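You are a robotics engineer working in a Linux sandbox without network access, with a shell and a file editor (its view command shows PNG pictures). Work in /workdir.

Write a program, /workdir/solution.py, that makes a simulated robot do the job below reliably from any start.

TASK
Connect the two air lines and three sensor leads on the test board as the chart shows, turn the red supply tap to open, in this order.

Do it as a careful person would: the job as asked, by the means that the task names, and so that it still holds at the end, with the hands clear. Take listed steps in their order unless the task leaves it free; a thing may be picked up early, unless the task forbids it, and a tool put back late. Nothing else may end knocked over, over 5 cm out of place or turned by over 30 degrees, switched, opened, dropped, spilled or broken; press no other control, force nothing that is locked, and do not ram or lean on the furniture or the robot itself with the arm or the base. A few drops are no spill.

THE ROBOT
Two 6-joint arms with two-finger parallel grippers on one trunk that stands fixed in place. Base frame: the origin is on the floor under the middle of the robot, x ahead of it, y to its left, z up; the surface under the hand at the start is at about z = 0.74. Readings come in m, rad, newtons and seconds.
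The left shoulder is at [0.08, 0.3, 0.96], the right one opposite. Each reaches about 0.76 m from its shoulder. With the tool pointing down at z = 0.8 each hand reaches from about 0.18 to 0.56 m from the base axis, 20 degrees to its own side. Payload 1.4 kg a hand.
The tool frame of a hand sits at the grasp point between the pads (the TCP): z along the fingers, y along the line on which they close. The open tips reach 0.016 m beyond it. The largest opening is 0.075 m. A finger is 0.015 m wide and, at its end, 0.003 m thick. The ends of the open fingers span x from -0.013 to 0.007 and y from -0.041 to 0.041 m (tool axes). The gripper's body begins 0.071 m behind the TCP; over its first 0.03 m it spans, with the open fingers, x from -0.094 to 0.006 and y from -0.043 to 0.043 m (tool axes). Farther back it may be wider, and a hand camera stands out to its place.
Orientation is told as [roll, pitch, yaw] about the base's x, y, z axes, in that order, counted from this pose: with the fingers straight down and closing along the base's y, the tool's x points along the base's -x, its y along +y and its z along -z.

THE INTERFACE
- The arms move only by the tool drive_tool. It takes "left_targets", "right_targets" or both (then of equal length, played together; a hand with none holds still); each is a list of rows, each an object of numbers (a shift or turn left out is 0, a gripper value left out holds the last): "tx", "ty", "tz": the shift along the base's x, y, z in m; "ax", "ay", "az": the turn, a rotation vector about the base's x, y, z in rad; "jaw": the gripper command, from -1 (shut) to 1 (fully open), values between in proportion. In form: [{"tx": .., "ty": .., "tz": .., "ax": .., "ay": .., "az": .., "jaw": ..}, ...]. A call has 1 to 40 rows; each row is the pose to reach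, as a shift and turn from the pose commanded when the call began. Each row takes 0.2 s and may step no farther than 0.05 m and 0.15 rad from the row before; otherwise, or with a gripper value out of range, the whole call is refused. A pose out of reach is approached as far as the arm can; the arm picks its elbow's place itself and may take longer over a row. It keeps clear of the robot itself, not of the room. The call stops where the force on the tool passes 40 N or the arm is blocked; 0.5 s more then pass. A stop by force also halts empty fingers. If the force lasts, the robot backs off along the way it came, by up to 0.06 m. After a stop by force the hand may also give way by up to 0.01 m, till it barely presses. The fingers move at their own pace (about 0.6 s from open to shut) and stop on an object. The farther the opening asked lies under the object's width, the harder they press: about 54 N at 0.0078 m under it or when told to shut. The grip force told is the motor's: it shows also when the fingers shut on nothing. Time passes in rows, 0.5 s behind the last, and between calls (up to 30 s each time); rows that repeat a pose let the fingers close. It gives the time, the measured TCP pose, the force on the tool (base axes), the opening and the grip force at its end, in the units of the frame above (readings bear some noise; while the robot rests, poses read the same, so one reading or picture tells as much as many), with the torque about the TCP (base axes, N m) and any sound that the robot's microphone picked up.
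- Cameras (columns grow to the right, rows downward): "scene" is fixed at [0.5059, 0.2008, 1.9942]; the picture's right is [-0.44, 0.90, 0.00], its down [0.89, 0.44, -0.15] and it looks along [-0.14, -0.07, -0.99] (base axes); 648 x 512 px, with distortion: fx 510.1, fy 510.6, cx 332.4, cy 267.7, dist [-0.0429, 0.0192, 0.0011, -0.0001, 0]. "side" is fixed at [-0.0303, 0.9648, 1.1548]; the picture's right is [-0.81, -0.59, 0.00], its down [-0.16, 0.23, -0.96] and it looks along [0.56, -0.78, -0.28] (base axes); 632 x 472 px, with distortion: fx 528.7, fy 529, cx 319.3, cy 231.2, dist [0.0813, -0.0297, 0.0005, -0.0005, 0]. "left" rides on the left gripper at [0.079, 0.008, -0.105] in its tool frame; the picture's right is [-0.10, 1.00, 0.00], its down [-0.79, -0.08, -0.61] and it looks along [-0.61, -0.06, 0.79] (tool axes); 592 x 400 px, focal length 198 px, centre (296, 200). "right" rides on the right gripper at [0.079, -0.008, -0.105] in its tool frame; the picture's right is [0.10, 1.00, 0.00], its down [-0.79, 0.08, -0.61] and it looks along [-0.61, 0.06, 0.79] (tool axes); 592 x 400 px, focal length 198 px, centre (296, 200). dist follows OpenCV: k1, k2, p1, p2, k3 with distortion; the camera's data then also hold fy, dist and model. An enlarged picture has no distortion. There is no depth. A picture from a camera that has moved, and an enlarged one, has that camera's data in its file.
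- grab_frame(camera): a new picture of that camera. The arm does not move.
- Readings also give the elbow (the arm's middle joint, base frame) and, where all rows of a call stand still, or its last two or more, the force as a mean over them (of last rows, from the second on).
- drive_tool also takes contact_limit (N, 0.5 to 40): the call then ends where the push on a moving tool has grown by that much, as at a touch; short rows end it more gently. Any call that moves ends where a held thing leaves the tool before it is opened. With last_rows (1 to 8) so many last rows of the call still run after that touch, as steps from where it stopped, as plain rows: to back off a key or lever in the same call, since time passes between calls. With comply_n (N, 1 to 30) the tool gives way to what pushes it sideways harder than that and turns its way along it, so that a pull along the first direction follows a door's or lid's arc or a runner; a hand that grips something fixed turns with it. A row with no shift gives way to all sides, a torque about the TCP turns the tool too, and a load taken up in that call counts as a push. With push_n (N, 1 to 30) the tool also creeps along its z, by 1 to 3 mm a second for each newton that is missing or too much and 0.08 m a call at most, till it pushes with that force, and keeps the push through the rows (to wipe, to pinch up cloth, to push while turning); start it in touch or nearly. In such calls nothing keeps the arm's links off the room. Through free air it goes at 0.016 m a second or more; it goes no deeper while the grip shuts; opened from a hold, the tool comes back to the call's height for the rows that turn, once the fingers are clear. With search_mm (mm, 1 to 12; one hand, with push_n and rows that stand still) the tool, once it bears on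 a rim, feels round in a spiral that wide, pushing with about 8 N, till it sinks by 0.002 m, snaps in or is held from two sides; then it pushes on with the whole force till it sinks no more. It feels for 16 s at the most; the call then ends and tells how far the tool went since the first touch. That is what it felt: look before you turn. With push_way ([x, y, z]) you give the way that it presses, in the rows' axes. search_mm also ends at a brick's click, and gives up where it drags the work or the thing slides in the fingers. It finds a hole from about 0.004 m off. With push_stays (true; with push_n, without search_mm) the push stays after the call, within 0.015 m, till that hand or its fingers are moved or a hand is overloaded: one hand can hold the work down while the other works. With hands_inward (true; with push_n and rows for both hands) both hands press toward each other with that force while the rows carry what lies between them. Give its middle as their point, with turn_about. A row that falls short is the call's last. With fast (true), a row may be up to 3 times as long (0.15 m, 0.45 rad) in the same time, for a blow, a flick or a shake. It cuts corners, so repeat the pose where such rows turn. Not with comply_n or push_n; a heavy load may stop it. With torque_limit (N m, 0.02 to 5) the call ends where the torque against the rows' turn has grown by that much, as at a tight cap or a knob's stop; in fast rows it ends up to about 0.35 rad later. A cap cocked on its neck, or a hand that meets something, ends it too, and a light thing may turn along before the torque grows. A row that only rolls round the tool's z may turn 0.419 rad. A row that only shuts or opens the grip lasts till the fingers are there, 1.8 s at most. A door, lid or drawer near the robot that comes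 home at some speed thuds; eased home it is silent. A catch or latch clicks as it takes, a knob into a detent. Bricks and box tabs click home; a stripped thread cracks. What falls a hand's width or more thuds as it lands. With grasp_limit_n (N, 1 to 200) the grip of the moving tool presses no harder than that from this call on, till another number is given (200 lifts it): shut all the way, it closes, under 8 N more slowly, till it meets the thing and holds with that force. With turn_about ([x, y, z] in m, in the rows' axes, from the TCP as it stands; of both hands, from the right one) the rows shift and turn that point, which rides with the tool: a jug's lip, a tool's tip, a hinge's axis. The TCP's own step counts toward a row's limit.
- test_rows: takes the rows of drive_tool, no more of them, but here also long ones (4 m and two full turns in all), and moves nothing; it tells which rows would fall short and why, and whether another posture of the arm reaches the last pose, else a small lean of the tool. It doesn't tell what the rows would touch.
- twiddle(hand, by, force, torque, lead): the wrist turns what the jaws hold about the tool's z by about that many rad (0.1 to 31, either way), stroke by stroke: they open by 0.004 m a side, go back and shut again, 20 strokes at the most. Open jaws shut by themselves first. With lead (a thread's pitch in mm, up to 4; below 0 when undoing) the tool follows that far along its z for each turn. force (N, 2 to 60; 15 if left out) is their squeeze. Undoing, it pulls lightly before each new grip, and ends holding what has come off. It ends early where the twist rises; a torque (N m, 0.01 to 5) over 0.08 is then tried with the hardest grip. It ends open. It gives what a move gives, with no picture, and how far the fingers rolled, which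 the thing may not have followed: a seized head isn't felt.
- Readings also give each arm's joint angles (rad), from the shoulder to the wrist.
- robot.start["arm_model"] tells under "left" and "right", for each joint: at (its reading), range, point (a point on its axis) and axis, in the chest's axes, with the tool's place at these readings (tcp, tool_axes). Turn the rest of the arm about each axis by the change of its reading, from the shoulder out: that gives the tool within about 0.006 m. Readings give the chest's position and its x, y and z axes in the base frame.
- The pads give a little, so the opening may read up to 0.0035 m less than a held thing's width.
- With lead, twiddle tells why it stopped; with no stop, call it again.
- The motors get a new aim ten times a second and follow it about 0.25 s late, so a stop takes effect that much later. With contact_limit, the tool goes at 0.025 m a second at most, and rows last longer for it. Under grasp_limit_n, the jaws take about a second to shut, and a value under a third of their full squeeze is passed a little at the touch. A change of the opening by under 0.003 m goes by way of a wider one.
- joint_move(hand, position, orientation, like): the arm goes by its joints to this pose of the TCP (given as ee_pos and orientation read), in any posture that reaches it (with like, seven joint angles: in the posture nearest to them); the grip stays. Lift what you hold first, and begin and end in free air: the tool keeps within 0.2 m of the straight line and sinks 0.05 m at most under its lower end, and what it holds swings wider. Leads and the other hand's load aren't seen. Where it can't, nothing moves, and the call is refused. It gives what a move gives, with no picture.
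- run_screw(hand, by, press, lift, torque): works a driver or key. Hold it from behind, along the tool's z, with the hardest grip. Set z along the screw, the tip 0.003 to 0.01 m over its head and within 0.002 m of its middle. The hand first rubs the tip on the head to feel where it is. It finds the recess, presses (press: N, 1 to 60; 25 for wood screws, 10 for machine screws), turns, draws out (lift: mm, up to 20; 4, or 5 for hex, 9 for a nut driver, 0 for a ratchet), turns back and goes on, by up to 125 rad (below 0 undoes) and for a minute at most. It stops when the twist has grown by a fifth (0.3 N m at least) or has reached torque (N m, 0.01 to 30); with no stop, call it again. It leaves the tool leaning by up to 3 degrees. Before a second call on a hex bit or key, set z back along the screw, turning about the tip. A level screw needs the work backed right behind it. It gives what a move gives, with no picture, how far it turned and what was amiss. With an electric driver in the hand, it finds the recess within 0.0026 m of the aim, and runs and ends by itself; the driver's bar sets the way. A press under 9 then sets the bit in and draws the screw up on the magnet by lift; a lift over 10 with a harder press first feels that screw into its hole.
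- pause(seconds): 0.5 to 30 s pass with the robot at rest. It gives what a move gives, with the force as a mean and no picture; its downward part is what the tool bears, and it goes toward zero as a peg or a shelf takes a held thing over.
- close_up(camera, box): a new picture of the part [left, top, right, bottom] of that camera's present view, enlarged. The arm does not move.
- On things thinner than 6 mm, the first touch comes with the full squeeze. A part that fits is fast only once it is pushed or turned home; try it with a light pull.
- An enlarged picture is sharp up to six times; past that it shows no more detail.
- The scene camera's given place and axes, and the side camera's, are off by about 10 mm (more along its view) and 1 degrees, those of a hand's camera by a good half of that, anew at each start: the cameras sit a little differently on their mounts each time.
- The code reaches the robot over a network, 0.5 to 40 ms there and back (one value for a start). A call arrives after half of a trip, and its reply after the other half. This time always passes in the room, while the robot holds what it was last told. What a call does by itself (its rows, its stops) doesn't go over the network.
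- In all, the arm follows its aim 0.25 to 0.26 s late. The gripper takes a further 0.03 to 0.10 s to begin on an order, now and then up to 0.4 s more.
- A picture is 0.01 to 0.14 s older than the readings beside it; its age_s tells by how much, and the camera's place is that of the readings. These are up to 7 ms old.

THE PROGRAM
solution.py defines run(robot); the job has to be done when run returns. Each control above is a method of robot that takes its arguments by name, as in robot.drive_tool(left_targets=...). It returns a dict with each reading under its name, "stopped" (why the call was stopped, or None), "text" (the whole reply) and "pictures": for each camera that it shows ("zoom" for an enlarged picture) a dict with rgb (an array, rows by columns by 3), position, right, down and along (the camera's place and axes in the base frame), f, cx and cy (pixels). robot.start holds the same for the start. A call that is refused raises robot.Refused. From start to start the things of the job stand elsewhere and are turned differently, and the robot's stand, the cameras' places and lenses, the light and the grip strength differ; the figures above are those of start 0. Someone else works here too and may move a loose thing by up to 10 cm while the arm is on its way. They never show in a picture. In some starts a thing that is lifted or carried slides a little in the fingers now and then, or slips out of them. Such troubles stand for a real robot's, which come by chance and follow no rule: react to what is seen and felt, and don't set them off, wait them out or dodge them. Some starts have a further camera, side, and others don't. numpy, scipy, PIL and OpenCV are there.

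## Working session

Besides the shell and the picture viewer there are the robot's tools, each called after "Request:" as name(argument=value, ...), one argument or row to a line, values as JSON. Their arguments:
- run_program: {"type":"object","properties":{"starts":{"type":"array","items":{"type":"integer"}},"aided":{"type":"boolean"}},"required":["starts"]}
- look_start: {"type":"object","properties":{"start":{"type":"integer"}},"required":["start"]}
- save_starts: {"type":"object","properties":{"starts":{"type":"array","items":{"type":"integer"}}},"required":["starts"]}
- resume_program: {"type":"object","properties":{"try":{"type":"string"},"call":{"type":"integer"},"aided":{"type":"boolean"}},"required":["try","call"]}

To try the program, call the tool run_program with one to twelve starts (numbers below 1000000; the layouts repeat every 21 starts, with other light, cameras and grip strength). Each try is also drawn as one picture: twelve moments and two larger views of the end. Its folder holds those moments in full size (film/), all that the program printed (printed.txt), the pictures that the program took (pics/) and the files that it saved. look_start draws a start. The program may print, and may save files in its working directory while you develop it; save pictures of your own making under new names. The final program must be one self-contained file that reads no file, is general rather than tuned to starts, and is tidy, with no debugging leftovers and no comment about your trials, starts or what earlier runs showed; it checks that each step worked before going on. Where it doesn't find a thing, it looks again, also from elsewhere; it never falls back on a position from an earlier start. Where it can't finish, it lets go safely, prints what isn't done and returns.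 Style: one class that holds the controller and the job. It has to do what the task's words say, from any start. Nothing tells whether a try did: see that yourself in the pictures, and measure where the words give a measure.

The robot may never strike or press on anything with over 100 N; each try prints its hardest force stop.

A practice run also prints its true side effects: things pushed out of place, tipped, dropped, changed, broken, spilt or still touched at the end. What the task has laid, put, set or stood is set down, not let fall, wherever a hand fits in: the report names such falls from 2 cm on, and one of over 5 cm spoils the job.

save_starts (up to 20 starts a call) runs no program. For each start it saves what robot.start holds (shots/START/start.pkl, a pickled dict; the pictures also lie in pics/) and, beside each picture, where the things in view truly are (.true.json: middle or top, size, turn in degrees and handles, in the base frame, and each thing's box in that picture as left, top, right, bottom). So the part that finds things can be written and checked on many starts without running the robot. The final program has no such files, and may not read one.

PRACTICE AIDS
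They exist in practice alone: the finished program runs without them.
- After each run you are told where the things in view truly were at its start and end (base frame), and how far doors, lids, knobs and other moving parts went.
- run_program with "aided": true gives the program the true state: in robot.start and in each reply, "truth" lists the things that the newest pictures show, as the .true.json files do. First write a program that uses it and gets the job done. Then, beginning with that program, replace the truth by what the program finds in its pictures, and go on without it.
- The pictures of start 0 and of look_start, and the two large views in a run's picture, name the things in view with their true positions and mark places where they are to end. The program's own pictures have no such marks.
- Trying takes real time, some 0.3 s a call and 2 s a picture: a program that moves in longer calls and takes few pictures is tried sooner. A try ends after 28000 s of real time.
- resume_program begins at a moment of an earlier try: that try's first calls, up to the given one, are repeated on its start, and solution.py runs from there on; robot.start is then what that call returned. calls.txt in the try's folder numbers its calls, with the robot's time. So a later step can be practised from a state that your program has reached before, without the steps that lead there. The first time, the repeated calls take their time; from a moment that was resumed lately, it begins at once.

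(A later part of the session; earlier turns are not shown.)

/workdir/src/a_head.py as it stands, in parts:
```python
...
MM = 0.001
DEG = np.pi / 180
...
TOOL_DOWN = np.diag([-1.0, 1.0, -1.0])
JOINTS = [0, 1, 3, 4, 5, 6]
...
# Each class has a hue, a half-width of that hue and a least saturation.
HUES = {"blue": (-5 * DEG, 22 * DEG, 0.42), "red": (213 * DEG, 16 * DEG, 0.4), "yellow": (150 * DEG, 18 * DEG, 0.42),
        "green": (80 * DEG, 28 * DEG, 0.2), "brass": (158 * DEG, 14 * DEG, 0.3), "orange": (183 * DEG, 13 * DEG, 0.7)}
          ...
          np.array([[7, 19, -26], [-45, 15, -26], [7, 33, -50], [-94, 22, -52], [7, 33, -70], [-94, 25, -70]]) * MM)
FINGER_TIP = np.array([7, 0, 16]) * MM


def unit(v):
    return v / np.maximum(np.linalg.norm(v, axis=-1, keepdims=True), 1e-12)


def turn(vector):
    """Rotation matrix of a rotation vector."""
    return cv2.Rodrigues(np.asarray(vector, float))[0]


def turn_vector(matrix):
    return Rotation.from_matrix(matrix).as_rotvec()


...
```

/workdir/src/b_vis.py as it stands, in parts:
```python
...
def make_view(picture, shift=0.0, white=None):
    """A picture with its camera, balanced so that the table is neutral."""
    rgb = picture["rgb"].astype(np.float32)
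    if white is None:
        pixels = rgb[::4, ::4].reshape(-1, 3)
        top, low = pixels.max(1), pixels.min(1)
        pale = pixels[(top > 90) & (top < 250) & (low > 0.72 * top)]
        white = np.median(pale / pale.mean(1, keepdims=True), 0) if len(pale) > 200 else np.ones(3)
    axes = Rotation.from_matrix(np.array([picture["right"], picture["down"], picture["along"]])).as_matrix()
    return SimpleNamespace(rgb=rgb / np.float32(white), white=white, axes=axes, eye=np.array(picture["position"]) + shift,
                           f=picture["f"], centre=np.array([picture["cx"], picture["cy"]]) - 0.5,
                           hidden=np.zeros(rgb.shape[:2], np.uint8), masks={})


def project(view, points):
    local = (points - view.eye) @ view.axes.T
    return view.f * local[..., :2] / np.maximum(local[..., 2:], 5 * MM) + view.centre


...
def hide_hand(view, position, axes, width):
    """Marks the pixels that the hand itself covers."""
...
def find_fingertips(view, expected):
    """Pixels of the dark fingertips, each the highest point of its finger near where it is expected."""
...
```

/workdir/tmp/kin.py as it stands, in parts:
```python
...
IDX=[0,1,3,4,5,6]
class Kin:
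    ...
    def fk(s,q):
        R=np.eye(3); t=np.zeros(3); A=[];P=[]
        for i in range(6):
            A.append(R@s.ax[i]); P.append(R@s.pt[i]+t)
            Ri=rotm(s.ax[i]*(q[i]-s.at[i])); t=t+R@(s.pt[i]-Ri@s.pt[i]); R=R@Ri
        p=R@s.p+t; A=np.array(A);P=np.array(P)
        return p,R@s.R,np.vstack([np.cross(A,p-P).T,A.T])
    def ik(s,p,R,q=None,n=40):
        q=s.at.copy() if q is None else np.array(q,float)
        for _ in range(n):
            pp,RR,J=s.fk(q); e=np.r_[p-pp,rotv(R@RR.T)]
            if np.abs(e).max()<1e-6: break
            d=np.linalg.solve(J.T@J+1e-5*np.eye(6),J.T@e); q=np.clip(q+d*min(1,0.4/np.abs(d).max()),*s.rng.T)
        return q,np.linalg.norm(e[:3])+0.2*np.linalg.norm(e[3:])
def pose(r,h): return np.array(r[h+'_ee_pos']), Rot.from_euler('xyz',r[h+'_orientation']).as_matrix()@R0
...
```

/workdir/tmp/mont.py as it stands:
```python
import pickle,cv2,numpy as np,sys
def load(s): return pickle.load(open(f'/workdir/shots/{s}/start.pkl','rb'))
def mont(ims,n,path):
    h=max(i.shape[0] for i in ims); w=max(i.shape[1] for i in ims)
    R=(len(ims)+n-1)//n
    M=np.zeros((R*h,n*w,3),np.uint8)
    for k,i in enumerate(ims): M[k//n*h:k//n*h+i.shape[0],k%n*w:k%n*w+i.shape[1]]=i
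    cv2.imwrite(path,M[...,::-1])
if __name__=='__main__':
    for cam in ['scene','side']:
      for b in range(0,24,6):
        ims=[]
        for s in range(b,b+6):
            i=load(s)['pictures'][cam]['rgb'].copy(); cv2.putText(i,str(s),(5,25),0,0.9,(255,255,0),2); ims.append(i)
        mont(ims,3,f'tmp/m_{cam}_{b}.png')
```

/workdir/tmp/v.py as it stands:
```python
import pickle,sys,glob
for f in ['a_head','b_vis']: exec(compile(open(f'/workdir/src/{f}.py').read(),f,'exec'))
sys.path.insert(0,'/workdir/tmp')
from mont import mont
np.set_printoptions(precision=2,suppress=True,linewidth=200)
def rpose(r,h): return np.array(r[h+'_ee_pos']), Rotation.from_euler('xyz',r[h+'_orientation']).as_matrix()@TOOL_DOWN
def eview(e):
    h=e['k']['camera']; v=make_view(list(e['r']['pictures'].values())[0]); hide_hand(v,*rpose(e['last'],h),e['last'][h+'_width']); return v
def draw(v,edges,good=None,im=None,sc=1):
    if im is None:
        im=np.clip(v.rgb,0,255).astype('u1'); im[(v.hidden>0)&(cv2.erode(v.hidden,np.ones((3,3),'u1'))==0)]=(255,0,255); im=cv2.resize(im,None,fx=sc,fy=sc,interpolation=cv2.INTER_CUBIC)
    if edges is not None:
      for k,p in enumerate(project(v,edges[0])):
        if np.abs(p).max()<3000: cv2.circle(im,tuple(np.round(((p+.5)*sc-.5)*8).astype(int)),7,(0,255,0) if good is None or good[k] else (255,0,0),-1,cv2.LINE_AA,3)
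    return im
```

View /workdir/tmp/a.png

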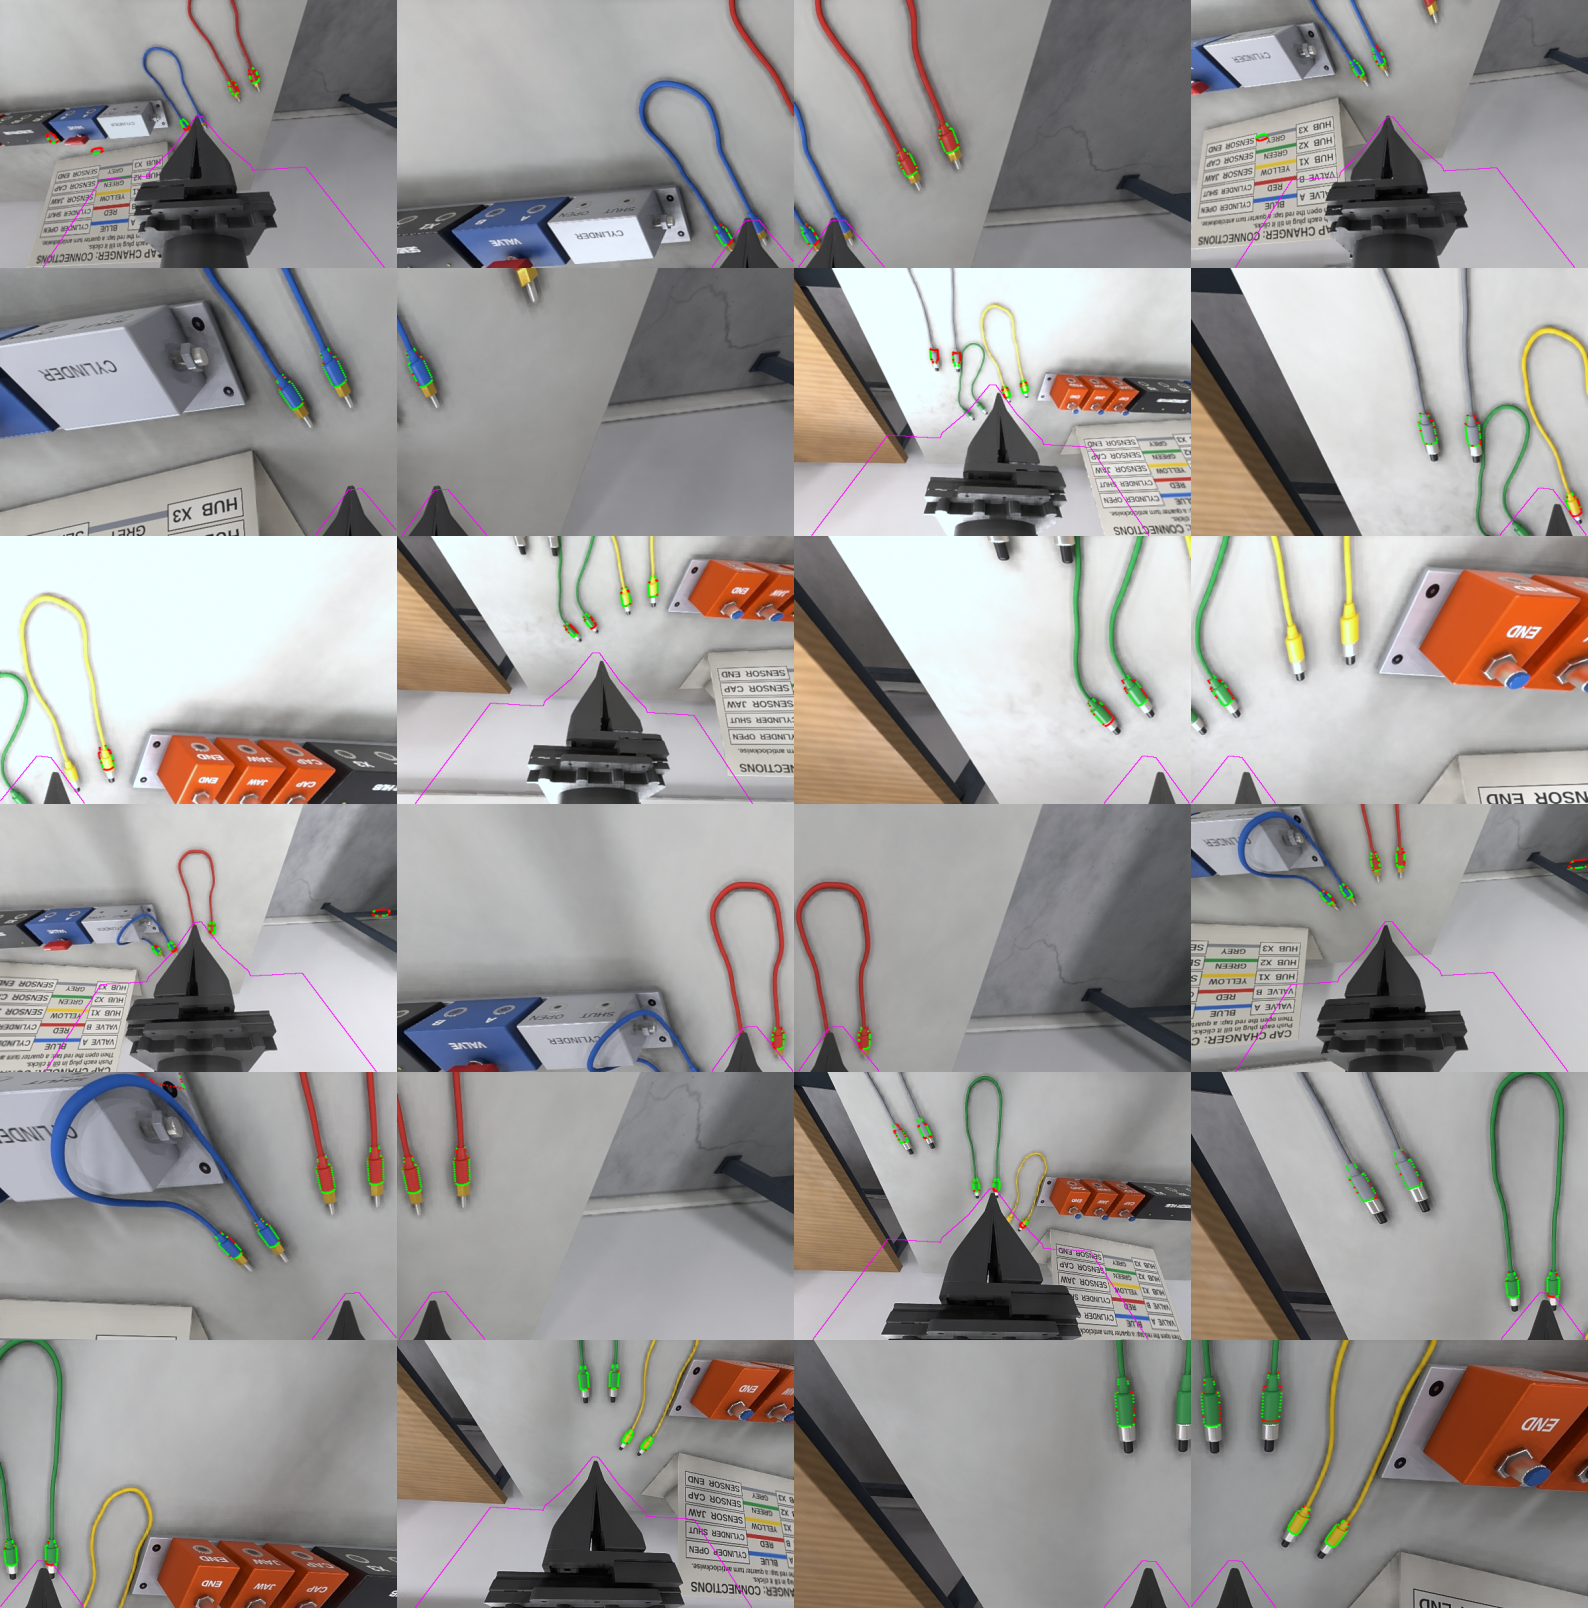

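```bash
cd /workdir; cat > tmp/t_stiff.py <<'E'
import pickle,sys,numpy as np
sys.path.insert(0,'tmp')
from kin import *
np.set_printoptions(precision=3,suppress=True,linewidth=200)
for s in [0,1,2,3,5,6,7,9]:
  log=pickle.load(open(f'runs/005_start{s}/log.pkl','rb')); st=pickle.load(open(f'shots/{s}/start.pkl','rb'))
  for h in ['left','right']:
    K=Kin(st,h); A=[];T=[]
    for e in log:
        if e['name']=='drive_tool' and h+'_targets' in e['k']:
            r=e['r']; q=np.array(r[h+'_joint angles'])[IDX]; q=K.ik(*pose(r,h),q)[0]; qc,err=K.ik(*e['cmd'][h],q)
            if err>1e-3 or np.abs(qc-q).max()>0.05: continue
            w=np.r_[r.get(h+'_mean force',r[h+'_wrist_force']),r[h+'_torque']]
            A.append(qc-q); T.append(-K.fk(q)[2].T@w)
    A=np.array(A);T=np.array(T)
    if len(A)<6: continue
    F=[np.polyfit(A[:,i],T[:,i],1) for i in range(6)]
    print(s,h,len(A),'K',np.array([f[0] for f in F]).round(1),'zero',np.array([-f[1]/f[0] for f in F]),'max',A.max(0),'min',A.min(0))
E
python3 tmp/t_stiff.py
```

```text
0 left 8 K [-20.7 -23.   81.8 -31.    2.1   1.6] zero [ 0.008  0.007  0.006 -0.019  0.015 -0.001] max [0.004 0.025 0.015 0.045 0.03  0.039] min [-0.004 -0.022 -0.02  -0.044 -0.042 -0.041]
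0 right 10 K [ -0.  -21.1  70.6 -43.6   1.3   4.2] zero [-2.323  0.016 -0.005 -0.005 -0.006 -0.001] max [0.005 0.037 0.02  0.045 0.019 0.029] min [-0.007 -0.034 -0.04  -0.036 -0.035 -0.041]
1 left 6 K [ 31.7 -10.1 186.7 -52.   -0.2   4.4] zero [-0.002  0.006  0.008 -0.014  0.359  0.003] max [-0.002  0.017  0.021  0.012  0.018  0.021] min [-0.011 -0.039 -0.    -0.046 -0.027 -0.022]
1 right 8 K [  5.2  -4.3  55.1 -40.6   3.8   4.6] zero [-0.023  0.05   0.012 -0.022  0.004 -0.002] max [0.01  0.028 0.047 0.006 0.01  0.014] min [-0.006 -0.031  0.002 -0.049 -0.021 -0.018]
2 left 8 K [-18.9 -11.9  31.6 -36.6   3.    3.2] zero [ 0.008  0.019 -0.022  0.003  0.011 -0.001] max [0.004 0.031 0.011 0.039 0.022 0.032] min [-0.004 -0.03  -0.046 -0.044 -0.025 -0.029]
2 right 10 K [ 19.6  -4.2  61.6 -21.4   2.4   4.3] zero [-0.006  0.058 -0.002  0.001  0.032 -0.006] max [0.009 0.023 0.022 0.039 0.014 0.027] min [ 0.    -0.03  -0.026 -0.042 -0.016 -0.016]
3 left 7 K [-41.4   5.5  16.4  -3.5   9.7  -0.7] zero [ 0.002  0.013  0.03  -0.084 -0.009 -0.066] max [ 0.002  0.019  0.048  0.044 -0.004  0.016] min [-0.003 -0.029 -0.007 -0.022 -0.028 -0.033]
3 right 6 K [ 39.   -3.7  32.7 -20.3  -6.5   3.3] zero [ 0.002 -0.029  0.019 -0.019 -0.004  0.005] max [0.006 0.018 0.025 0.042 0.012 0.015] min [-0.004 -0.024 -0.02  -0.016 -0.031 -0.032]
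5 left 8 K [ 14.8 -19.2  61.  -41.2   0.9   7.5] zero [-0.009  0.007 -0.008 -0.008  0.044  0.002] max [0.005 0.034 0.027 0.04  0.019 0.026] min [-0.003 -0.04  -0.045 -0.033 -0.037 -0.034]
5 right 9 K [ 14.3 -14.7  75.2 -38.4   2.5   1.3] zero [ 0.007  0.023 -0.002 -0.005 -0.01   0.026] max [0.004 0.024 0.018 0.027 0.036 0.036] min [-0.005 -0.036 -0.031 -0.04  -0.014 -0.016]
6 left 6 K [ 14.7 -21.7  72.3 -38.4   8.3   6.3] zero [-0.001  0.011 -0.    -0.017 -0.006  0.008] max [0.005 0.024 0.015 0.016 0.001 0.017] min [-0.004 -0.034 -0.02  -0.049 -0.018 -0.016]
6 right 11 K [ 29.1  -7.9  68.3 -25.2  -2.1   2.8] zero [ 0.001  0.009 -0.001 -0.004 -0.012  0.004] max [0.007 0.034 0.017 0.047 0.031 0.032] min [-0.005 -0.034 -0.041 -0.037 -0.037 -0.048]
7 left 8 K [-20.7  -8.2  63.4 -58.4  -2.5   6.7] zero [ 0.013  0.018  0.003 -0.012 -0.031 -0.002] max [0.007 0.029 0.025 0.02  0.01  0.02 ] min [-0.001 -0.049 -0.028 -0.046 -0.019 -0.02 ]
7 right 8 K [ 27.2 -13.4  89.5 -40.6  -0.5   2. ] zero [-0.002  0.022  0.005 -0.011 -0.14  -0.015] max [0.008 0.021 0.024 0.016 0.001 0.012] min [-0.003 -0.028 -0.014 -0.041 -0.028 -0.022]
9 right 10 K [ 20.2 -12.7  61.2 -19.6   2.7   6.4] zero [-0.002  0.006  0.005 -0.015  0.008  0.001] max [0.011 0.023 0.033 0.05  0.015 0.017] min [-0.012 -0.027 -0.03  -0.033 -0.019 -0.019]
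```

```bash
cd /workdir; cat > tmp/t_stiff2.py <<'E'
import pickle,sys,numpy as np
sys.path.insert(0,'tmp')
from kin import *
np.set_printoptions(precision=3,suppress=True,linewidth=200)
log=pickle.load(open(f'runs/004_start4/log.pkl','rb')); st=pickle.load(open(f'shots/4/start.pkl','rb'))
for h in ['left','right']:
    K=Kin(st,h); A=[];T=[];W=[];Js=[]
    for e in log:
        if e['name'] in('drive_tool','pause') and (h+'_targets' in e['k'] or e['name']=='pause') and e['tag']=='id':
            r=e['r']; q=np.array(r[h+'_joint angles'])[IDX]; q=K.ik(*pose(r,h),q)[0]; qc,err=K.ik(*e['cmd'][h],q)
            w=np.r_[r.get(h+'_mean force',r[h+'_wrist_force']),r[h+'_torque']]
            A.append(qc-q); T.append(-K.fk(q)[2].T@w); W.append(w); Js.append(K.fk(q)[2])
    if not A: continue
    A=np.array(A);T=np.array(T);W=np.array(W); print(h,len(A))
    for a,w in list(zip(A,W))[:14]: print(a,w)
    M=np.linalg.lstsq(np.c_[A,np.ones(len(A))],W,rcond=None)[0]; print(M.T); print('res',(np.c_[A,np.ones(len(A))]@M-W).std(0))
    print(-Js[0].T@M.T[:,:6]); print(Js[0])
E
python3 tmp/t_stiff2.py; grep -n "'id'" runs/004_start4/solution.py
```

```text
left 35
[ 0.001  0.015 -0.022 -0.002  0.    -0.002] [-1.1   0.9   0.5   0.01  0.06  0.03]
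[ 0.007  0.004 -0.011  0.008  0.008  0.006] [-1.3   1.   -0.2  -0.04  0.04 -0.02]
[ 0.003 -0.004 -0.001  0.017  0.012  0.012] [ 0.9   0.8  -0.9  -0.04 -0.04 -0.06]
[ 0.011 -0.013  0.007  0.028  0.017  0.019] [ 3.5  -0.7  -1.4  -0.04 -0.05 -0.11]
[ 0.012 -0.023  0.006  0.022  0.017  0.018] [ 4.4  -0.2  -1.6  -0.02 -0.04 -0.1 ]
[ 0.01  -0.019  0.002  0.025  0.018  0.018] [ 4.3  -0.3  -1.8  -0.04 -0.04 -0.09]
[ 0.012 -0.023  0.005  0.026  0.015  0.015] [ 3.4  -0.5  -1.8  -0.05 -0.04 -0.06]
[ 0.01  -0.027  0.008  0.026  0.016  0.016] [ 4.   -0.3  -2.3  -0.01 -0.02 -0.07]
[ 0.01  -0.024  0.007  0.025  0.016  0.02 ] [ 4.4  -0.9  -2.1  -0.06  0.01 -0.08]
[ 0.012 -0.024  0.004  0.026  0.016  0.02 ] [ 4.8   0.5  -1.7  -0.08  0.01 -0.09]
[ 0.013 -0.024  0.006  0.021  0.014  0.018] [ 3.8   0.   -2.2  -0.08 -0.08 -0.06]
[ 0.004 -0.014 -0.005  0.012  0.004  0.007] [ 1.3  -1.1  -2.   -0.01 -0.05  0.01]
[-0.002 -0.006 -0.012 -0.    -0.005 -0.003] [-1.8   0.2  -0.6   0.02 -0.04  0.03]
[-0.007  0.004 -0.02  -0.007 -0.009 -0.01 ] [-2.6   0.   -0.6   0.03  0.    0.07]
[[ 11.805 -51.069  49.896  44.597  38.587  26.101   0.01 ]
 [ 31.405  44.616   1.918  15.578 -17.298   0.023   0.224]
 [ 48.373  85.86   49.204 -12.041 -33.413 -10.462   0.227]
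 [ -0.22   -0.215  -0.1    -0.535   2.856  -4.495  -0.001]
 [  4.34    1.317  -0.509   0.481  -1.452  -2.247   0.005]
 [  2.595  -1.273  -2.475  -2.01   -0.053  -3.205  -0.016]]
res [0.656 0.42  0.414 0.022 0.026 0.017]
[[ 14.075   8.367   3.06    7.493  -1.944  -0.632]
 [ 11.779  16.235  24.096   1.984  -3.381   4.252]
 [  7.876  -6.846  31.447  12.354  10.021  11.335]
 [ -1.093 -11.359  14.33    7.95    8.656   8.869]
 [ -5.6    -4.385  -2.31   -3.148  -1.699   3.348]
 [ -1.013   3.097   2.304   2.289   0.419   1.049]]
[[-0.098 -0.156 -0.393 -0.226  0.049  0.   ]
 [-0.329  0.052  0.131  0.075  0.159 -0.044]
 [-0.    -0.323 -0.236 -0.055  0.01  -0.   ]
 [ 0.     0.316  0.316  0.316  0.874 -0.41 ]
 [ 0.     0.949  0.949  0.949 -0.291 -0.011]
 [-1.     0.     0.     0.     0.389  0.912]]
right 1
[ 0.001 -0.     0.001 -0.    -0.    -0.001] [ 0.02  0.    0.01 -0.01 -0.02  0.05]
[[ 0.   -0.    0.   -0.   -0.   -0.    0.02]
 [-0.    0.    0.    0.    0.    0.    0.  ]
 [ 0.   -0.    0.   -0.   -0.   -0.    0.01]
 [-0.    0.   -0.    0.    0.    0.   -0.01]
 [-0.    0.   -0.    0.    0.    0.   -0.02]
 [ 0.   -0.    0.   -0.   -0.   -0.    0.05]]
res [0. 0. 0. 0. 0. 0.]
[[-0.  0. -0.  0.  0.  0.]
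 [ 0. -0.  0. -0. -0. -0.]
 [ 0. -0.  0. -0. -0. -0.]
 [ 0. -0.  0. -0. -0. -0.]
 [-0.  0. -0.  0.  0.  0.]
 [ 0. -0.  0. -0. -0. -0.]]
[[ 0.004 -0.077 -0.313 -0.24  -0.001 -0.   ]
 [ 0.338  0.001  0.002  0.002 -0.166  0.044]
 [-0.    -0.318 -0.199  0.043  0.002 -0.   ]
 [ 0.     0.007  0.007  0.007 -1.     0.004]
 [ 0.     1.     1.     1.     0.007 -0.007]
 [ 1.     0.    -0.    -0.    -0.004 -1.   ]]
73:        qc=qc+d*sg; p,R,_=K.fk(qc); c.go(h,p,R,tag='id',hold=0); c.zoom(h,1.5,tag='id')
74:    c.call('pause','id',seconds=3)
```

```bash
cd /workdir; cat > tmp/t_noise.py <<'E'
import pickle,sys,numpy as np
sys.path.insert(0,'tmp')
from kin import *
np.set_printoptions(precision=4,suppress=True,linewidth=200)
log=pickle.load(open(f'runs/004_start4/log.pkl','rb')); st=pickle.load(open(f'shots/4/start.pkl','rb'))
E=[e for e in log if e['name'] in('drive_tool','pause') and e['tag']=='id']
K=Kin(st,'left')
for e in E[:22]:
    r=e['r']; q=np.array(r['left_joint angles'])[IDX]; qc=K.ik(*e['cmd']['left'],q)[0]
    print(np.round((qc-q)*1000).astype(int),np.round((K.ik(*pose(r,'left'),q)[0]-q)*1000,1),np.round((K.fk(q)[0]-r['left_ee_pos'])*1000,1),'|',r['right_ee_pos'],r['right_orientation'],r['right_joint angles'][1:5])
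print({(tuple(np.round(pickle.load(open(f'shots/{s}/start.pkl','rb'))['chest position'],3)),str(pickle.load(open(f'shots/{s}/start.pkl','rb'))['chest axes'])) for s in range(40)})
E
python3 tmp/t_noise.py; sed -n 66,76p runs/004_start4/solution.py
```

```text
[  2  15 -24   0   1  -2] [ 0.4 -0.  -2.1  2.2  0.9  0.1] [-0.3  0.1 -0.4] | [0.3976, -0.3042, 0.8825] [-0.007, -0.004, 0.007] [0.468, 0.0, 1.635, 1.035]
[  7   5 -14  10   9   7] [-0.4  1.  -2.6  2.3  0.7  1.2] [-0.4 -0.1 -0.2] | [0.3976, -0.3042, 0.8825] [-0.007, -0.004, 0.007] [0.468, 0.0, 1.635, 1.035]
[ 3 -3 -4 18 12 11] [-0.7  1.6 -2.4  1.5  0.5 -1.4] [-0.4 -0.3  0. ] | [0.3976, -0.3042, 0.8825] [-0.007, -0.004, 0.007] [0.468, 0.0, 1.635, 1.035]
[ 11 -13   6  28  15  18] [-0.2 -0.  -0.6  0.9 -1.7 -1.2] [ 0.   0.2 -0.1] | [0.3976, -0.3042, 0.8825] [-0.007, -0.004, 0.007] [0.468, 0.0, 1.635, 1.035]
[ 12 -23   4  22  16  17] [-0.8 -0.1 -2.   0.3 -0.6 -0.9] [-0.8  0.1 -0.5] | [0.3976, -0.3042, 0.8825] [-0.007, -0.004, 0.007] [0.468, 0.0, 1.635, 1.035]
[ 10 -21   2  25  17  19] [-0.5 -1.7  0.8  0.5 -1.2  0.8] [ 0.2  0.  -0.3] | [0.3976, -0.3042, 0.8825] [-0.007, -0.004, 0.007] [0.468, 0.0, 1.635, 1.035]
[ 13 -24   5  27  17  16] [ 0.8 -1.   0.2  1.8  1.8  1.1] [ 0.3 -0.1 -0.2] | [0.3976, -0.3042, 0.8825] [-0.007, -0.004, 0.007] [0.468, 0.0, 1.635, 1.035]
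[ 11 -25   6  28  16  18] [ 0.2  1.9 -2.1  2.3  0.5  1.8] [-0.   0.1  0.2] | [0.3976, -0.3042, 0.8825] [-0.007, -0.004, 0.007] [0.468, 0.0, 1.635, 1.035]
[ 10 -25   7  24  16  19] [-0.8 -0.6  0.  -0.3  0.3 -0.7] [-0.2 -0.3 -0.2] | [0.3976, -0.3042, 0.8825] [-0.007, -0.004, 0.007] [0.468, 0.0, 1.635, 1.035]
[ 13 -24   3  27  17  22] [ 0.9 -0.1 -1.   1.5  0.7  1.5] [-0.   0.3 -0.2] | [0.3976, -0.3042, 0.8825] [-0.007, -0.004, 0.007] [0.468, 0.0, 1.635, 1.035]
[ 13 -25   6  21  13  16] [-0.7 -0.3 -0.   0.  -1.4 -2.5] [-0.  -0.1 -0.1] | [0.3976, -0.3042, 0.8825] [-0.007, -0.004, 0.007] [0.468, 0.0, 1.635, 1.035]
[  4 -15  -4  11   3   8] [-0.7 -0.6  1.  -0.5 -1.   0.5] [ 0.2 -0.1  0. ] | [0.3976, -0.3042, 0.8825] [-0.007, -0.004, 0.007] [0.468, 0.0, 1.635, 1.035]
[  0  -5 -14   1  -5  -2] [ 1.1  1.7 -1.9  1.9  0.2  0.5] [0.1 0.3 0.2] | [0.3976, -0.3042, 0.8825] [-0.007, -0.004, 0.007] [0.468, 0.0, 1.635, 1.035]
[ -7   3 -20  -7 -10 -10] [-0.7 -1.2  0.1  0.3 -0.7 -0.1] [-0.1 -0.1 -0.3] | [0.3976, -0.3042, 0.8825] [-0.007, -0.004, 0.007] [0.468, 0.0, 1.635, 1.035]
[-10  13 -22 -13 -15 -15] [ 1.7 -0.8  0.6  0.7  1.7  0.9] [ 0.3  0.2 -0.1] | [0.3976, -0.3042, 0.8825] [-0.007, -0.004, 0.007] [0.468, 0.0, 1.635, 1.035]
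[ -8  18 -16 -22 -14 -16] [-0.6  0.5  0.3 -0.3  1.   1.4] [ 0.  -0.3  0.2] | [0.3976, -0.3042, 0.8825] [-0.007, -0.004, 0.007] [0.468, 0.0, 1.635, 1.035]
[ -4  21 -21 -20 -10 -12] [-0.4  1.1 -1.  -0.3  0.3 -0.6] [-0.3 -0.1  0.1] | [0.3976, -0.3042, 0.8825] [-0.007, -0.004, 0.007] [0.468, 0.0, 1.635, 1.035]
[ -5  15 -17 -19 -10 -10] [ 0.2  2.1 -1.4  2.  -0.3 -0.5] [0.3 0.  0.4] | [0.3976, -0.3042, 0.8825] [-0.007, -0.004, 0.007] [0.468, 0.0, 1.635, 1.035]
[ -8  14 -18 -20 -13 -13] [ 0.8 -0.7 -0.7  2.4  0.9  0.8] [ 0.2  0.1 -0.3] | [0.3976, -0.3042, 0.8825] [-0.007, -0.004, 0.007] [0.468, 0.0, 1.635, 1.035]
[ -6  14 -12 -23 -10 -13] [0.7 0.  1.2 0.6 0.9 0.2] [ 0.6 -0.1  0.3] | [0.3976, -0.3042, 0.8825] [-0.007, -0.004, 0.007] [0.468, 0.0, 1.635, 1.035]
[ -9  17 -15 -16 -10 -16] [-0.2  0.4 -0.8  1.1 -1.  -1.2] [0. 0. 0.] | [0.3976, -0.3042, 0.8825] [-0.007, -0.004, 0.007] [0.468, 0.0, 1.635, 1.035]
[-12  15 -18 -17 -11 -19] [ 0.7 -0.1  0.8  0.9  3.1  2. ] [ 0.4 -0.4  0.2] | [0.3976, -0.3042, 0.8825] [-0.007, -0.004, 0.007] [0.468, 0.0, 1.635, 1.035]
{((np.float64(0.0), np.float64(0.0), np.float64(0.96)), '[[1.0, 0.0, 0.0], [0.0, 1.0, 0.0], [0.0, 0.0, 1.0]]')}
    c.go(h,[0.42,0.28,0.88],ori(35))
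    for y in [0.30,0.22,0.14,0.06]:
        c.go(h,[0.42,y,0.87],ori(35)); c.call('grab_frame','board',camera=h); c.zoom(h,2.5,(296,140),'board')
    c.go(h,[0.37,0.2,0.82],ori(25)); c.go(h,[0.40,0.2,0.795],ori(25))
    K=c.K[h]; qc,_=K.ik(*c.cmd[h],c.q(h))
    sg=np.array([1,-1,1,1,1,1.])
    for d in [0.01]*6+[0.003]*5+[-0.01]*6+[-0.003]*5+[0.03,0.005,0.005,0.001,0.001,0.001,0.001,0.002,-0.04,0.04,-0.045,0.048]:
        qc=qc+d*sg; p,R,_=K.fk(qc); c.go(h,p,R,tag='id',hold=0); c.zoom(h,1.5,tag='id')
    c.call('pause','id',seconds=3)
    c.go(h,[0.36,0.4,0.88],ori(15))
    h='right'
```

```bash
cd /workdir; python3 - <<'E'
s=open('src/b_vis.py').read()
s=s.replace('''    return SimpleNamespace(rgb=rgb / np.float32(white), white=white, axes=axes, eye=np.array(picture["position"]) + shift,
''','''    rgb = np.minimum(rgb / np.float32(white), np.float32(255 / max(white)))
    return SimpleNamespace(rgb=rgb, white=white, axes=axes, eye=np.array(picture["position"]) + shift,
''')
open('src/b_vis.py','w').write(s)
s=open('src/a_head.py').read()
s=s.replace('"yellow": (150 * DEG, 18 * DEG, 0.42)','"yellow": (150 * DEG, 18 * DEG, 0.3)')
s=s.replace('''FINGER_TIP = np.array([7, 0, 16]) * MM
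''','''FINGER_TIP = np.array([7, 0, 16]) * MM
FULL_OPENING = 75 * MM

# How far each joint's aim must lead it before friction lets it move, and its stiffness in N m.
SLACK = np.array([0.008, 0.019, 0.013, 0.020, 0.014, 0.015])
STIFFNESS = np.array([80.0, 80.0, 80.0, 10.0, 10.0, 10.0])
''')
s+='''

def length(v):
    return float(np.linalg.norm(v))


def bearing(v):
    return np.arctan2(v[1], v[0])
'''
open('src/a_head.py','w').write(s)
E
cat > src/c_kin.py <<'E'


# -------------------------------------------------------------------------------------- arms

def make_arm(start, name):
    """An arm's chain in the base frame, with what is learnt about it while it works."""
    model = start["arm_model"][name]
    chest, chest_axes = np.array(start["chest position"]), np.array(start["chest axes"]).T
    return SimpleNamespace(
        name=name, side=1 if name == "left" else -1, at=np.array(model["at"])[JOINTS],
        limits=np.array(model["range"])[JOINTS].T, spindles=unit(np.array(model["axis"])[JOINTS]) @ chest_axes.T,
        points=chest + np.array(model["point"])[JOINTS] @ chest_axes.T, tcp=chest + chest_axes @ model["tcp"],
        tool=chest_axes @ Rotation.from_matrix(np.array(model["tool_axes"]).T).as_matrix(),
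        aim=None, friction=np.stack([np.zeros(6), SLACK], 1), friction_doubt=np.tile(np.eye(2) * 0.004 ** 2, (6, 1, 1)),
        camera=None, camera_shift=np.zeros(3), white=None, board=None)


def forward(arm, joints):
    """Position and axes of the tool at these joint angles, and the Jacobian."""
    rotation, shift = np.eye(3), np.zeros(3)
    spindles, points = np.empty((2, 6, 3))
    for k, angle in enumerate(joints - arm.at):
        spindles[k], points[k] = rotation @ arm.spindles[k], rotation @ arm.points[k] + shift
        rotation = rotation @ turn(arm.spindles[k] * angle)
        shift = points[k] - rotation @ arm.points[k]
    position = rotation @ arm.tcp + shift
    return position, rotation @ arm.tool, np.vstack([np.cross(spindles, position - points).T, spindles.T])


def solve(arm, position, axes, joints):
    """Joint angles near the given ones for a pose of the tool, and by how much they miss it."""
    for _ in range(25):
        reached, reached_axes, jacobian = forward(arm, joints)
        error = np.r_[position - reached, turn_vector(axes @ reached_axes.T)]
        if np.abs(error).max() < 1e-5:
            break
        step = np.linalg.solve(jacobian.T @ jacobian + 1e-5 * np.eye(6), jacobian.T @ error)
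        joints = np.clip(joints + step * min(1, 0.4 / np.abs(step).max()), *arm.limits)
    return joints, length(error[:3]) + 0.2 * length(error[3:])


def spare_reach(arm, position, axes):
    """The least angle that any joint has left at this pose; negative where it is out of reach."""
    seed = np.array([-bearing(position - arm.points[0]), 0.7, 1.7, 0.4, 1.57, 0.0])
    joints, miss = solve(arm, position, axes, seed)
    if miss > 0.5 * MM:
        return -miss
    return min(np.min(joints - arm.limits[0]), np.min(arm.limits[1] - joints), joints[2] - STRAIGHT_ELBOW)


def learn_friction(arm, joints, direction, travel):
    """Kalman update of each joint's offset and slack from where it came to rest."""
    arm.friction_doubt += np.diag([0.006, 0.002]) ** 2 * min(travel, 0.5)
    noise = 0.0015 + 0.008 * min(travel, 0.4)
    for k in np.nonzero(direction)[0]:
        row, doubt = np.array([1, direction[k]]), arm.friction_doubt[k]
        gain = doubt @ row / (row @ doubt @ row + noise ** 2)
        surprise = arm.aim[k] - joints[k] - row @ arm.friction[k]
        bound = 3 * np.sqrt(row @ doubt @ row)
        arm.friction[k] += gain * np.clip(surprise, -bound, bound)
        arm.friction_doubt[k] -= np.outer(gain, row @ doubt)
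    arm.friction[:, 1] = np.clip(arm.friction[:, 1], 0.3 * SLACK, 3 * SLACK)
E
cat > tmp/t_reach.py <<'E'
exec(open('/workdir/tmp/v.py').read())
exec(open('src/c_kin.py').read())
st=pickle.load(open('shots/0/start.pkl','rb')); a=make_arm(st,'left')
for e in np.arange(0,1.2,0.1):
    q=a.at.copy(); q[2]=e; p,R,J=forward(a,q); 
    w=forward(a,q)
    print(round(e,1), np.linalg.det(J))
E
python3 tmp/t_reach.py
```

```text
0.0 -0.0042508241342967944
0.1 -0.002722674224412485
0.2 -0.0008418947643592328
0.3 0.0013439425951081714
0.4 0.003775214651708236
0.5 0.006382348677452001
0.6 0.00908832274747007
0.7 0.011811467422513742
0.8 0.014468459778034744
0.9 0.016977393033909258
1.0 0.01926080192817748
1.1 0.021248525620607327
```

```bash
cd /workdir; python3 - <<'E'
s=open('src/a_head.py').read()
s=s.replace('''STIFFNESS = np''','''STRAIGHT_ELBOW = 0.3
STIFFNESS = np''')
open('src/a_head.py','w').write(s)
E
cat > src/d_ctl.py <<'E'


class Setback(Exception):
    """A step did not work; the job may try it again."""


class BoardJob:
    """Moves the arms, looks through the hand cameras and does the job."""

    def __init__(self, robot):
        self.robot = robot
        self.now = robot.start
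        self.sounds = ""
        self.arms = {name: make_arm(robot.start, name) for name in ("left", "right")}
        for arm in self.arms.values():
            arm.aim = self.joints(arm)

    # ------------------------------------------------------------------------------- moving

    def pose(self, arm):
        axes = Rotation.from_euler("xyz", self.now[f"{arm.name}_orientation"]).as_matrix() @ TOOL_DOWN
        return np.array(self.now[f"{arm.name}_ee_pos"]), axes

    def joints(self, arm):
        return solve(arm, *self.pose(arm), np.array(self.now[f"{arm.name}_joint angles"])[JOINTS])[0]

    def width(self, arm):
        return self.now[f"{arm.name}_width"]

    def force(self, arm):
        return np.array(self.now.get(f"{arm.name}_mean force", self.now[f"{arm.name}_wrist_force"]))

    def drive(self, arm, aims, opening=None, **options):
        """Plays joint aims as rows of the tool; tells whether they all ran."""
        steps, last = [], arm.aim
        for aim in aims:
            (before, before_axes, _), (after, after_axes, _) = forward(arm, last), forward(arm, aim)
            count = int(max(length(after - before) / 0.04, length(turn_vector(after_axes @ before_axes.T)) / 0.13)) + 1
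            steps += [last + (aim - last) * (k + 1) / count for k in range(count)]
            last = aim
        for first in range(0, len(steps), 40):
            origin, origin_axes, _ = forward(arm, arm.aim)
            rows = []
            for aim in steps[first:first + 40]:
                position, axes, _ = forward(arm, aim)
                numbers = np.r_[position - origin, turn_vector(axes @ origin_axes.T)].tolist()
                rows.append(dict(zip(("tx", "ty", "tz", "ax", "ay", "az"), numbers)))
                if opening is not None:
                    rows[-1]["jaw"] = 2 * opening / FULL_OPENING - 1
            self.now = self.robot.drive_tool(**{f"{arm.name}_targets": rows}, **options)
            self.sounds += str(self.now.get("sound", ""))
            arm.aim = aim
            if self.now["stopped"]:
                arm.aim = self.joints(arm) + arm.friction[:, 0]
                arm.friction_doubt[:, 0, 0] += SLACK ** 2
                return False
        return True

    def move(self, arm, *poses, opening=None, pace=25 * MM, free=True):
        """Takes the tool through these poses, leading each joint by its friction."""
        position, axes = self.pose(arm)
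        joints = start = self.joints(arm)
        offset, slack = arm.friction.T
        lead = np.clip(arm.aim - offset - joints, -slack, slack)
        aims, run_up = [], np.zeros(6)
        for goal, goal_axes in poses:
            swing = turn_vector(goal_axes @ axes.T)
            count = int(max(length(goal - position), length(swing) / 3.5) / pace) + 1
            for share in np.arange(1, count + 1) / count:
                after = solve(arm, position + share * (goal - position), turn(share * swing) @ axes, joints)[0]
                step, joints = after - joints, after
                lead = np.clip(lead + 25 * step, -slack, slack)
                run_up = np.where(run_up * step > 0, run_up, 0) + step
                aims.append(joints + offset + lead)
            position, axes = goal, goal_axes
        done = self.drive(arm, aims + aims[-1:], opening)
        if done and free:
            reached = self.joints(arm)
            moved = (np.abs(run_up) > 0.003) & (np.abs(reached - start) > 0.003) & (np.abs(lead) > 0.99 * slack)
            learn_friction(arm, reached, np.sign(lead) * moved, length(joints - start))
        return done

    def settle(self, arm, position, axes, tolerance=1.5 * MM, tries=3, **options):
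        """Moves to a pose and corrects what friction leaves over."""
        for _ in range(tries):
            self.move(arm, (position, axes), **options)
            reached, reached_axes = self.pose(arm)
            if length(reached - position) < tolerance and length(turn_vector(axes @ reached_axes.T)) < 1.2 * DEG:
                break

    def set_fingers(self, arm, opening):
        self.drive(arm, [arm.aim] * 4, opening)

    # ------------------------------------------------------------------------------ looking

    def look(self, arm, point=None, zoom=1.0):
        """A picture from the hand's camera, enlarged round a point."""
        position, axes = self.pose(arm)
        if point is None:
            picture = self.robot.grab_frame(camera=arm.name)["pictures"][arm.name]
        else:
            local = arm.camera.axes @ (axes.T @ (point - position) - arm.camera.eye - arm.camera_shift)
            half = arm.camera.centre / zoom
            middle = np.clip(arm.camera.centre + arm.camera.f * local[:2] / max(local[2], 20 * MM),
                             half, 2 * arm.camera.centre - half)
            box = np.round(np.r_[middle - half, middle + half]).astype(int).tolist()
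            picture = self.robot.close_up(camera=arm.name, box=box)["pictures"]["zoom"]
        view = make_view(picture, axes @ arm.camera_shift, arm.white)
        hide_hand(view, position, axes, self.width(arm))
        return view

    def calibrate(self, arm):
        """Finds where the camera sits on the hand from where it sees the fingertips."""
        position, axes = self.pose(arm)
        picture = self.robot.grab_frame(camera=arm.name)["pictures"][arm.name]
        view = make_view(picture)
        arm.camera = SimpleNamespace(eye=axes.T @ (view.eye - position), axes=view.axes @ axes, f=view.f, centre=view.centre + 0.5)
        tips = position + (FINGER_TIP + np.outer((-1, 1), Y) * (self.width(arm) / 2 + 1.2 * MM)) @ axes.T
        view = self.look(arm, tips.mean(0), 3.0)
        seen = find_fingertips(view, project(view, tips))
        if seen is None:
            return False
        rays = unit(ray(view, seen))
        across = np.eye(3) - rays[:, :, None] * rays[:, None, :]
        eye = np.linalg.solve(across.sum(0), np.einsum("nij,nj->i", across, tips))
        if length(eye - view.eye) > 20 * MM:
            return False
        arm.camera_shift, arm.white = arm.camera_shift + axes.T @ (eye - view.eye), view.white
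        return True
E
cat > tmp/t_tips.py <<'E'
exec(open('/workdir/tmp/v.py').read())
ims=[]
def cal(e):
    h=e['k']['camera']; v=eview(e); p,R=rpose(e['last'],h); w=e['last'][h+'_width']
    tips=p+(FINGER_TIP+np.outer((-1,1),Y)*(w/2+1.2*MM))@R.T
    seen=find_fingertips(v,project(v,tips))
    if seen is None: print(h,w,None); return
    rays=unit(ray(v,seen)); across=np.eye(3)-rays[:,:,None]*rays[:,None,:]
    eye=np.linalg.solve(across.sum(0),np.einsum('nij,nj->i',across,tips)); print(h,w,R.T@(eye-v.eye)*1000,(project(v,tips)-seen).ravel())
    im=draw(v,None)
    for s in seen: cv2.circle(im,tuple(np.round(s).astype(int)),3,(255,0,0),-1)
    ims.append(im[100:300])
log=pickle.load(open('runs/004_start4/log.pkl','rb'))
for e in log:
    if e['tag']=='finger' and e['name']=='close_up' and e['last'][e['k']['camera']+'_width']>0.01: cal(e)
mont(ims,2,'tmp/a.png')
E
python3 tmp/t_tips.py; python3 -c "
import pickle
log=pickle.load(open('/workdir/runs/006_start4/log.pkl','rb')); print(log[-3]['r'].keys()); print(log[0]['r'].keys())"
```

```text
left 0.0751 [-8.09 -0.97 -0.49] [ 4.61 30.84 -6.57 33.18]
left 0.038 [-9.26 -1.07  0.47] [ 3.29 36.29 -4.78 32.94]
left 0.023 [-9.91 -1.03  2.88] [ 3.05 31.62 -3.81 32.61]
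right 0.0749 [-15.29   7.62  22.27] [71.87 24.78 -6.07 -0.07]
right 0.0379 [-2.9  -0.5   3.43] [-0.82  4.28 -6.11  1.68]
right 0.0228 [-4.06 -0.27  5.61] [-0.46  3.06 -5.85  2.06]
dict_keys(['stopped', 'text', 'clock', 'left_ee_pos', 'left_orientation', 'left_wrist_force', 'left_torque', 'left_width', 'left_gripper_force', 'left_joint angles', 'left_elbow', 'right_ee_pos', 'right_orientation', 'right_wrist_force', 'right_torque', 'right_width', 'right_gripper_force', 'right_joint angles', 'right_elbow', "right joints allow a turn about the tool's z of", 'chest position', 'chest axes', 'truth', 'pictures'])
dict_keys(['stopped', 'text', 'clock', 'left_ee_pos', 'left_orientation', 'left_wrist_force', 'left_torque', 'left_width', 'left_gripper_force', 'left_joint angles', 'left_elbow', 'right_ee_pos', 'right_orientation', 'right_wrist_force', 'right_torque', 'right_width', 'right_gripper_force', 'right_joint angles', 'right_elbow', "left joints allow a turn about the tool's z of", 'chest position', 'chest axes', 'truth', 'pictures'])
```

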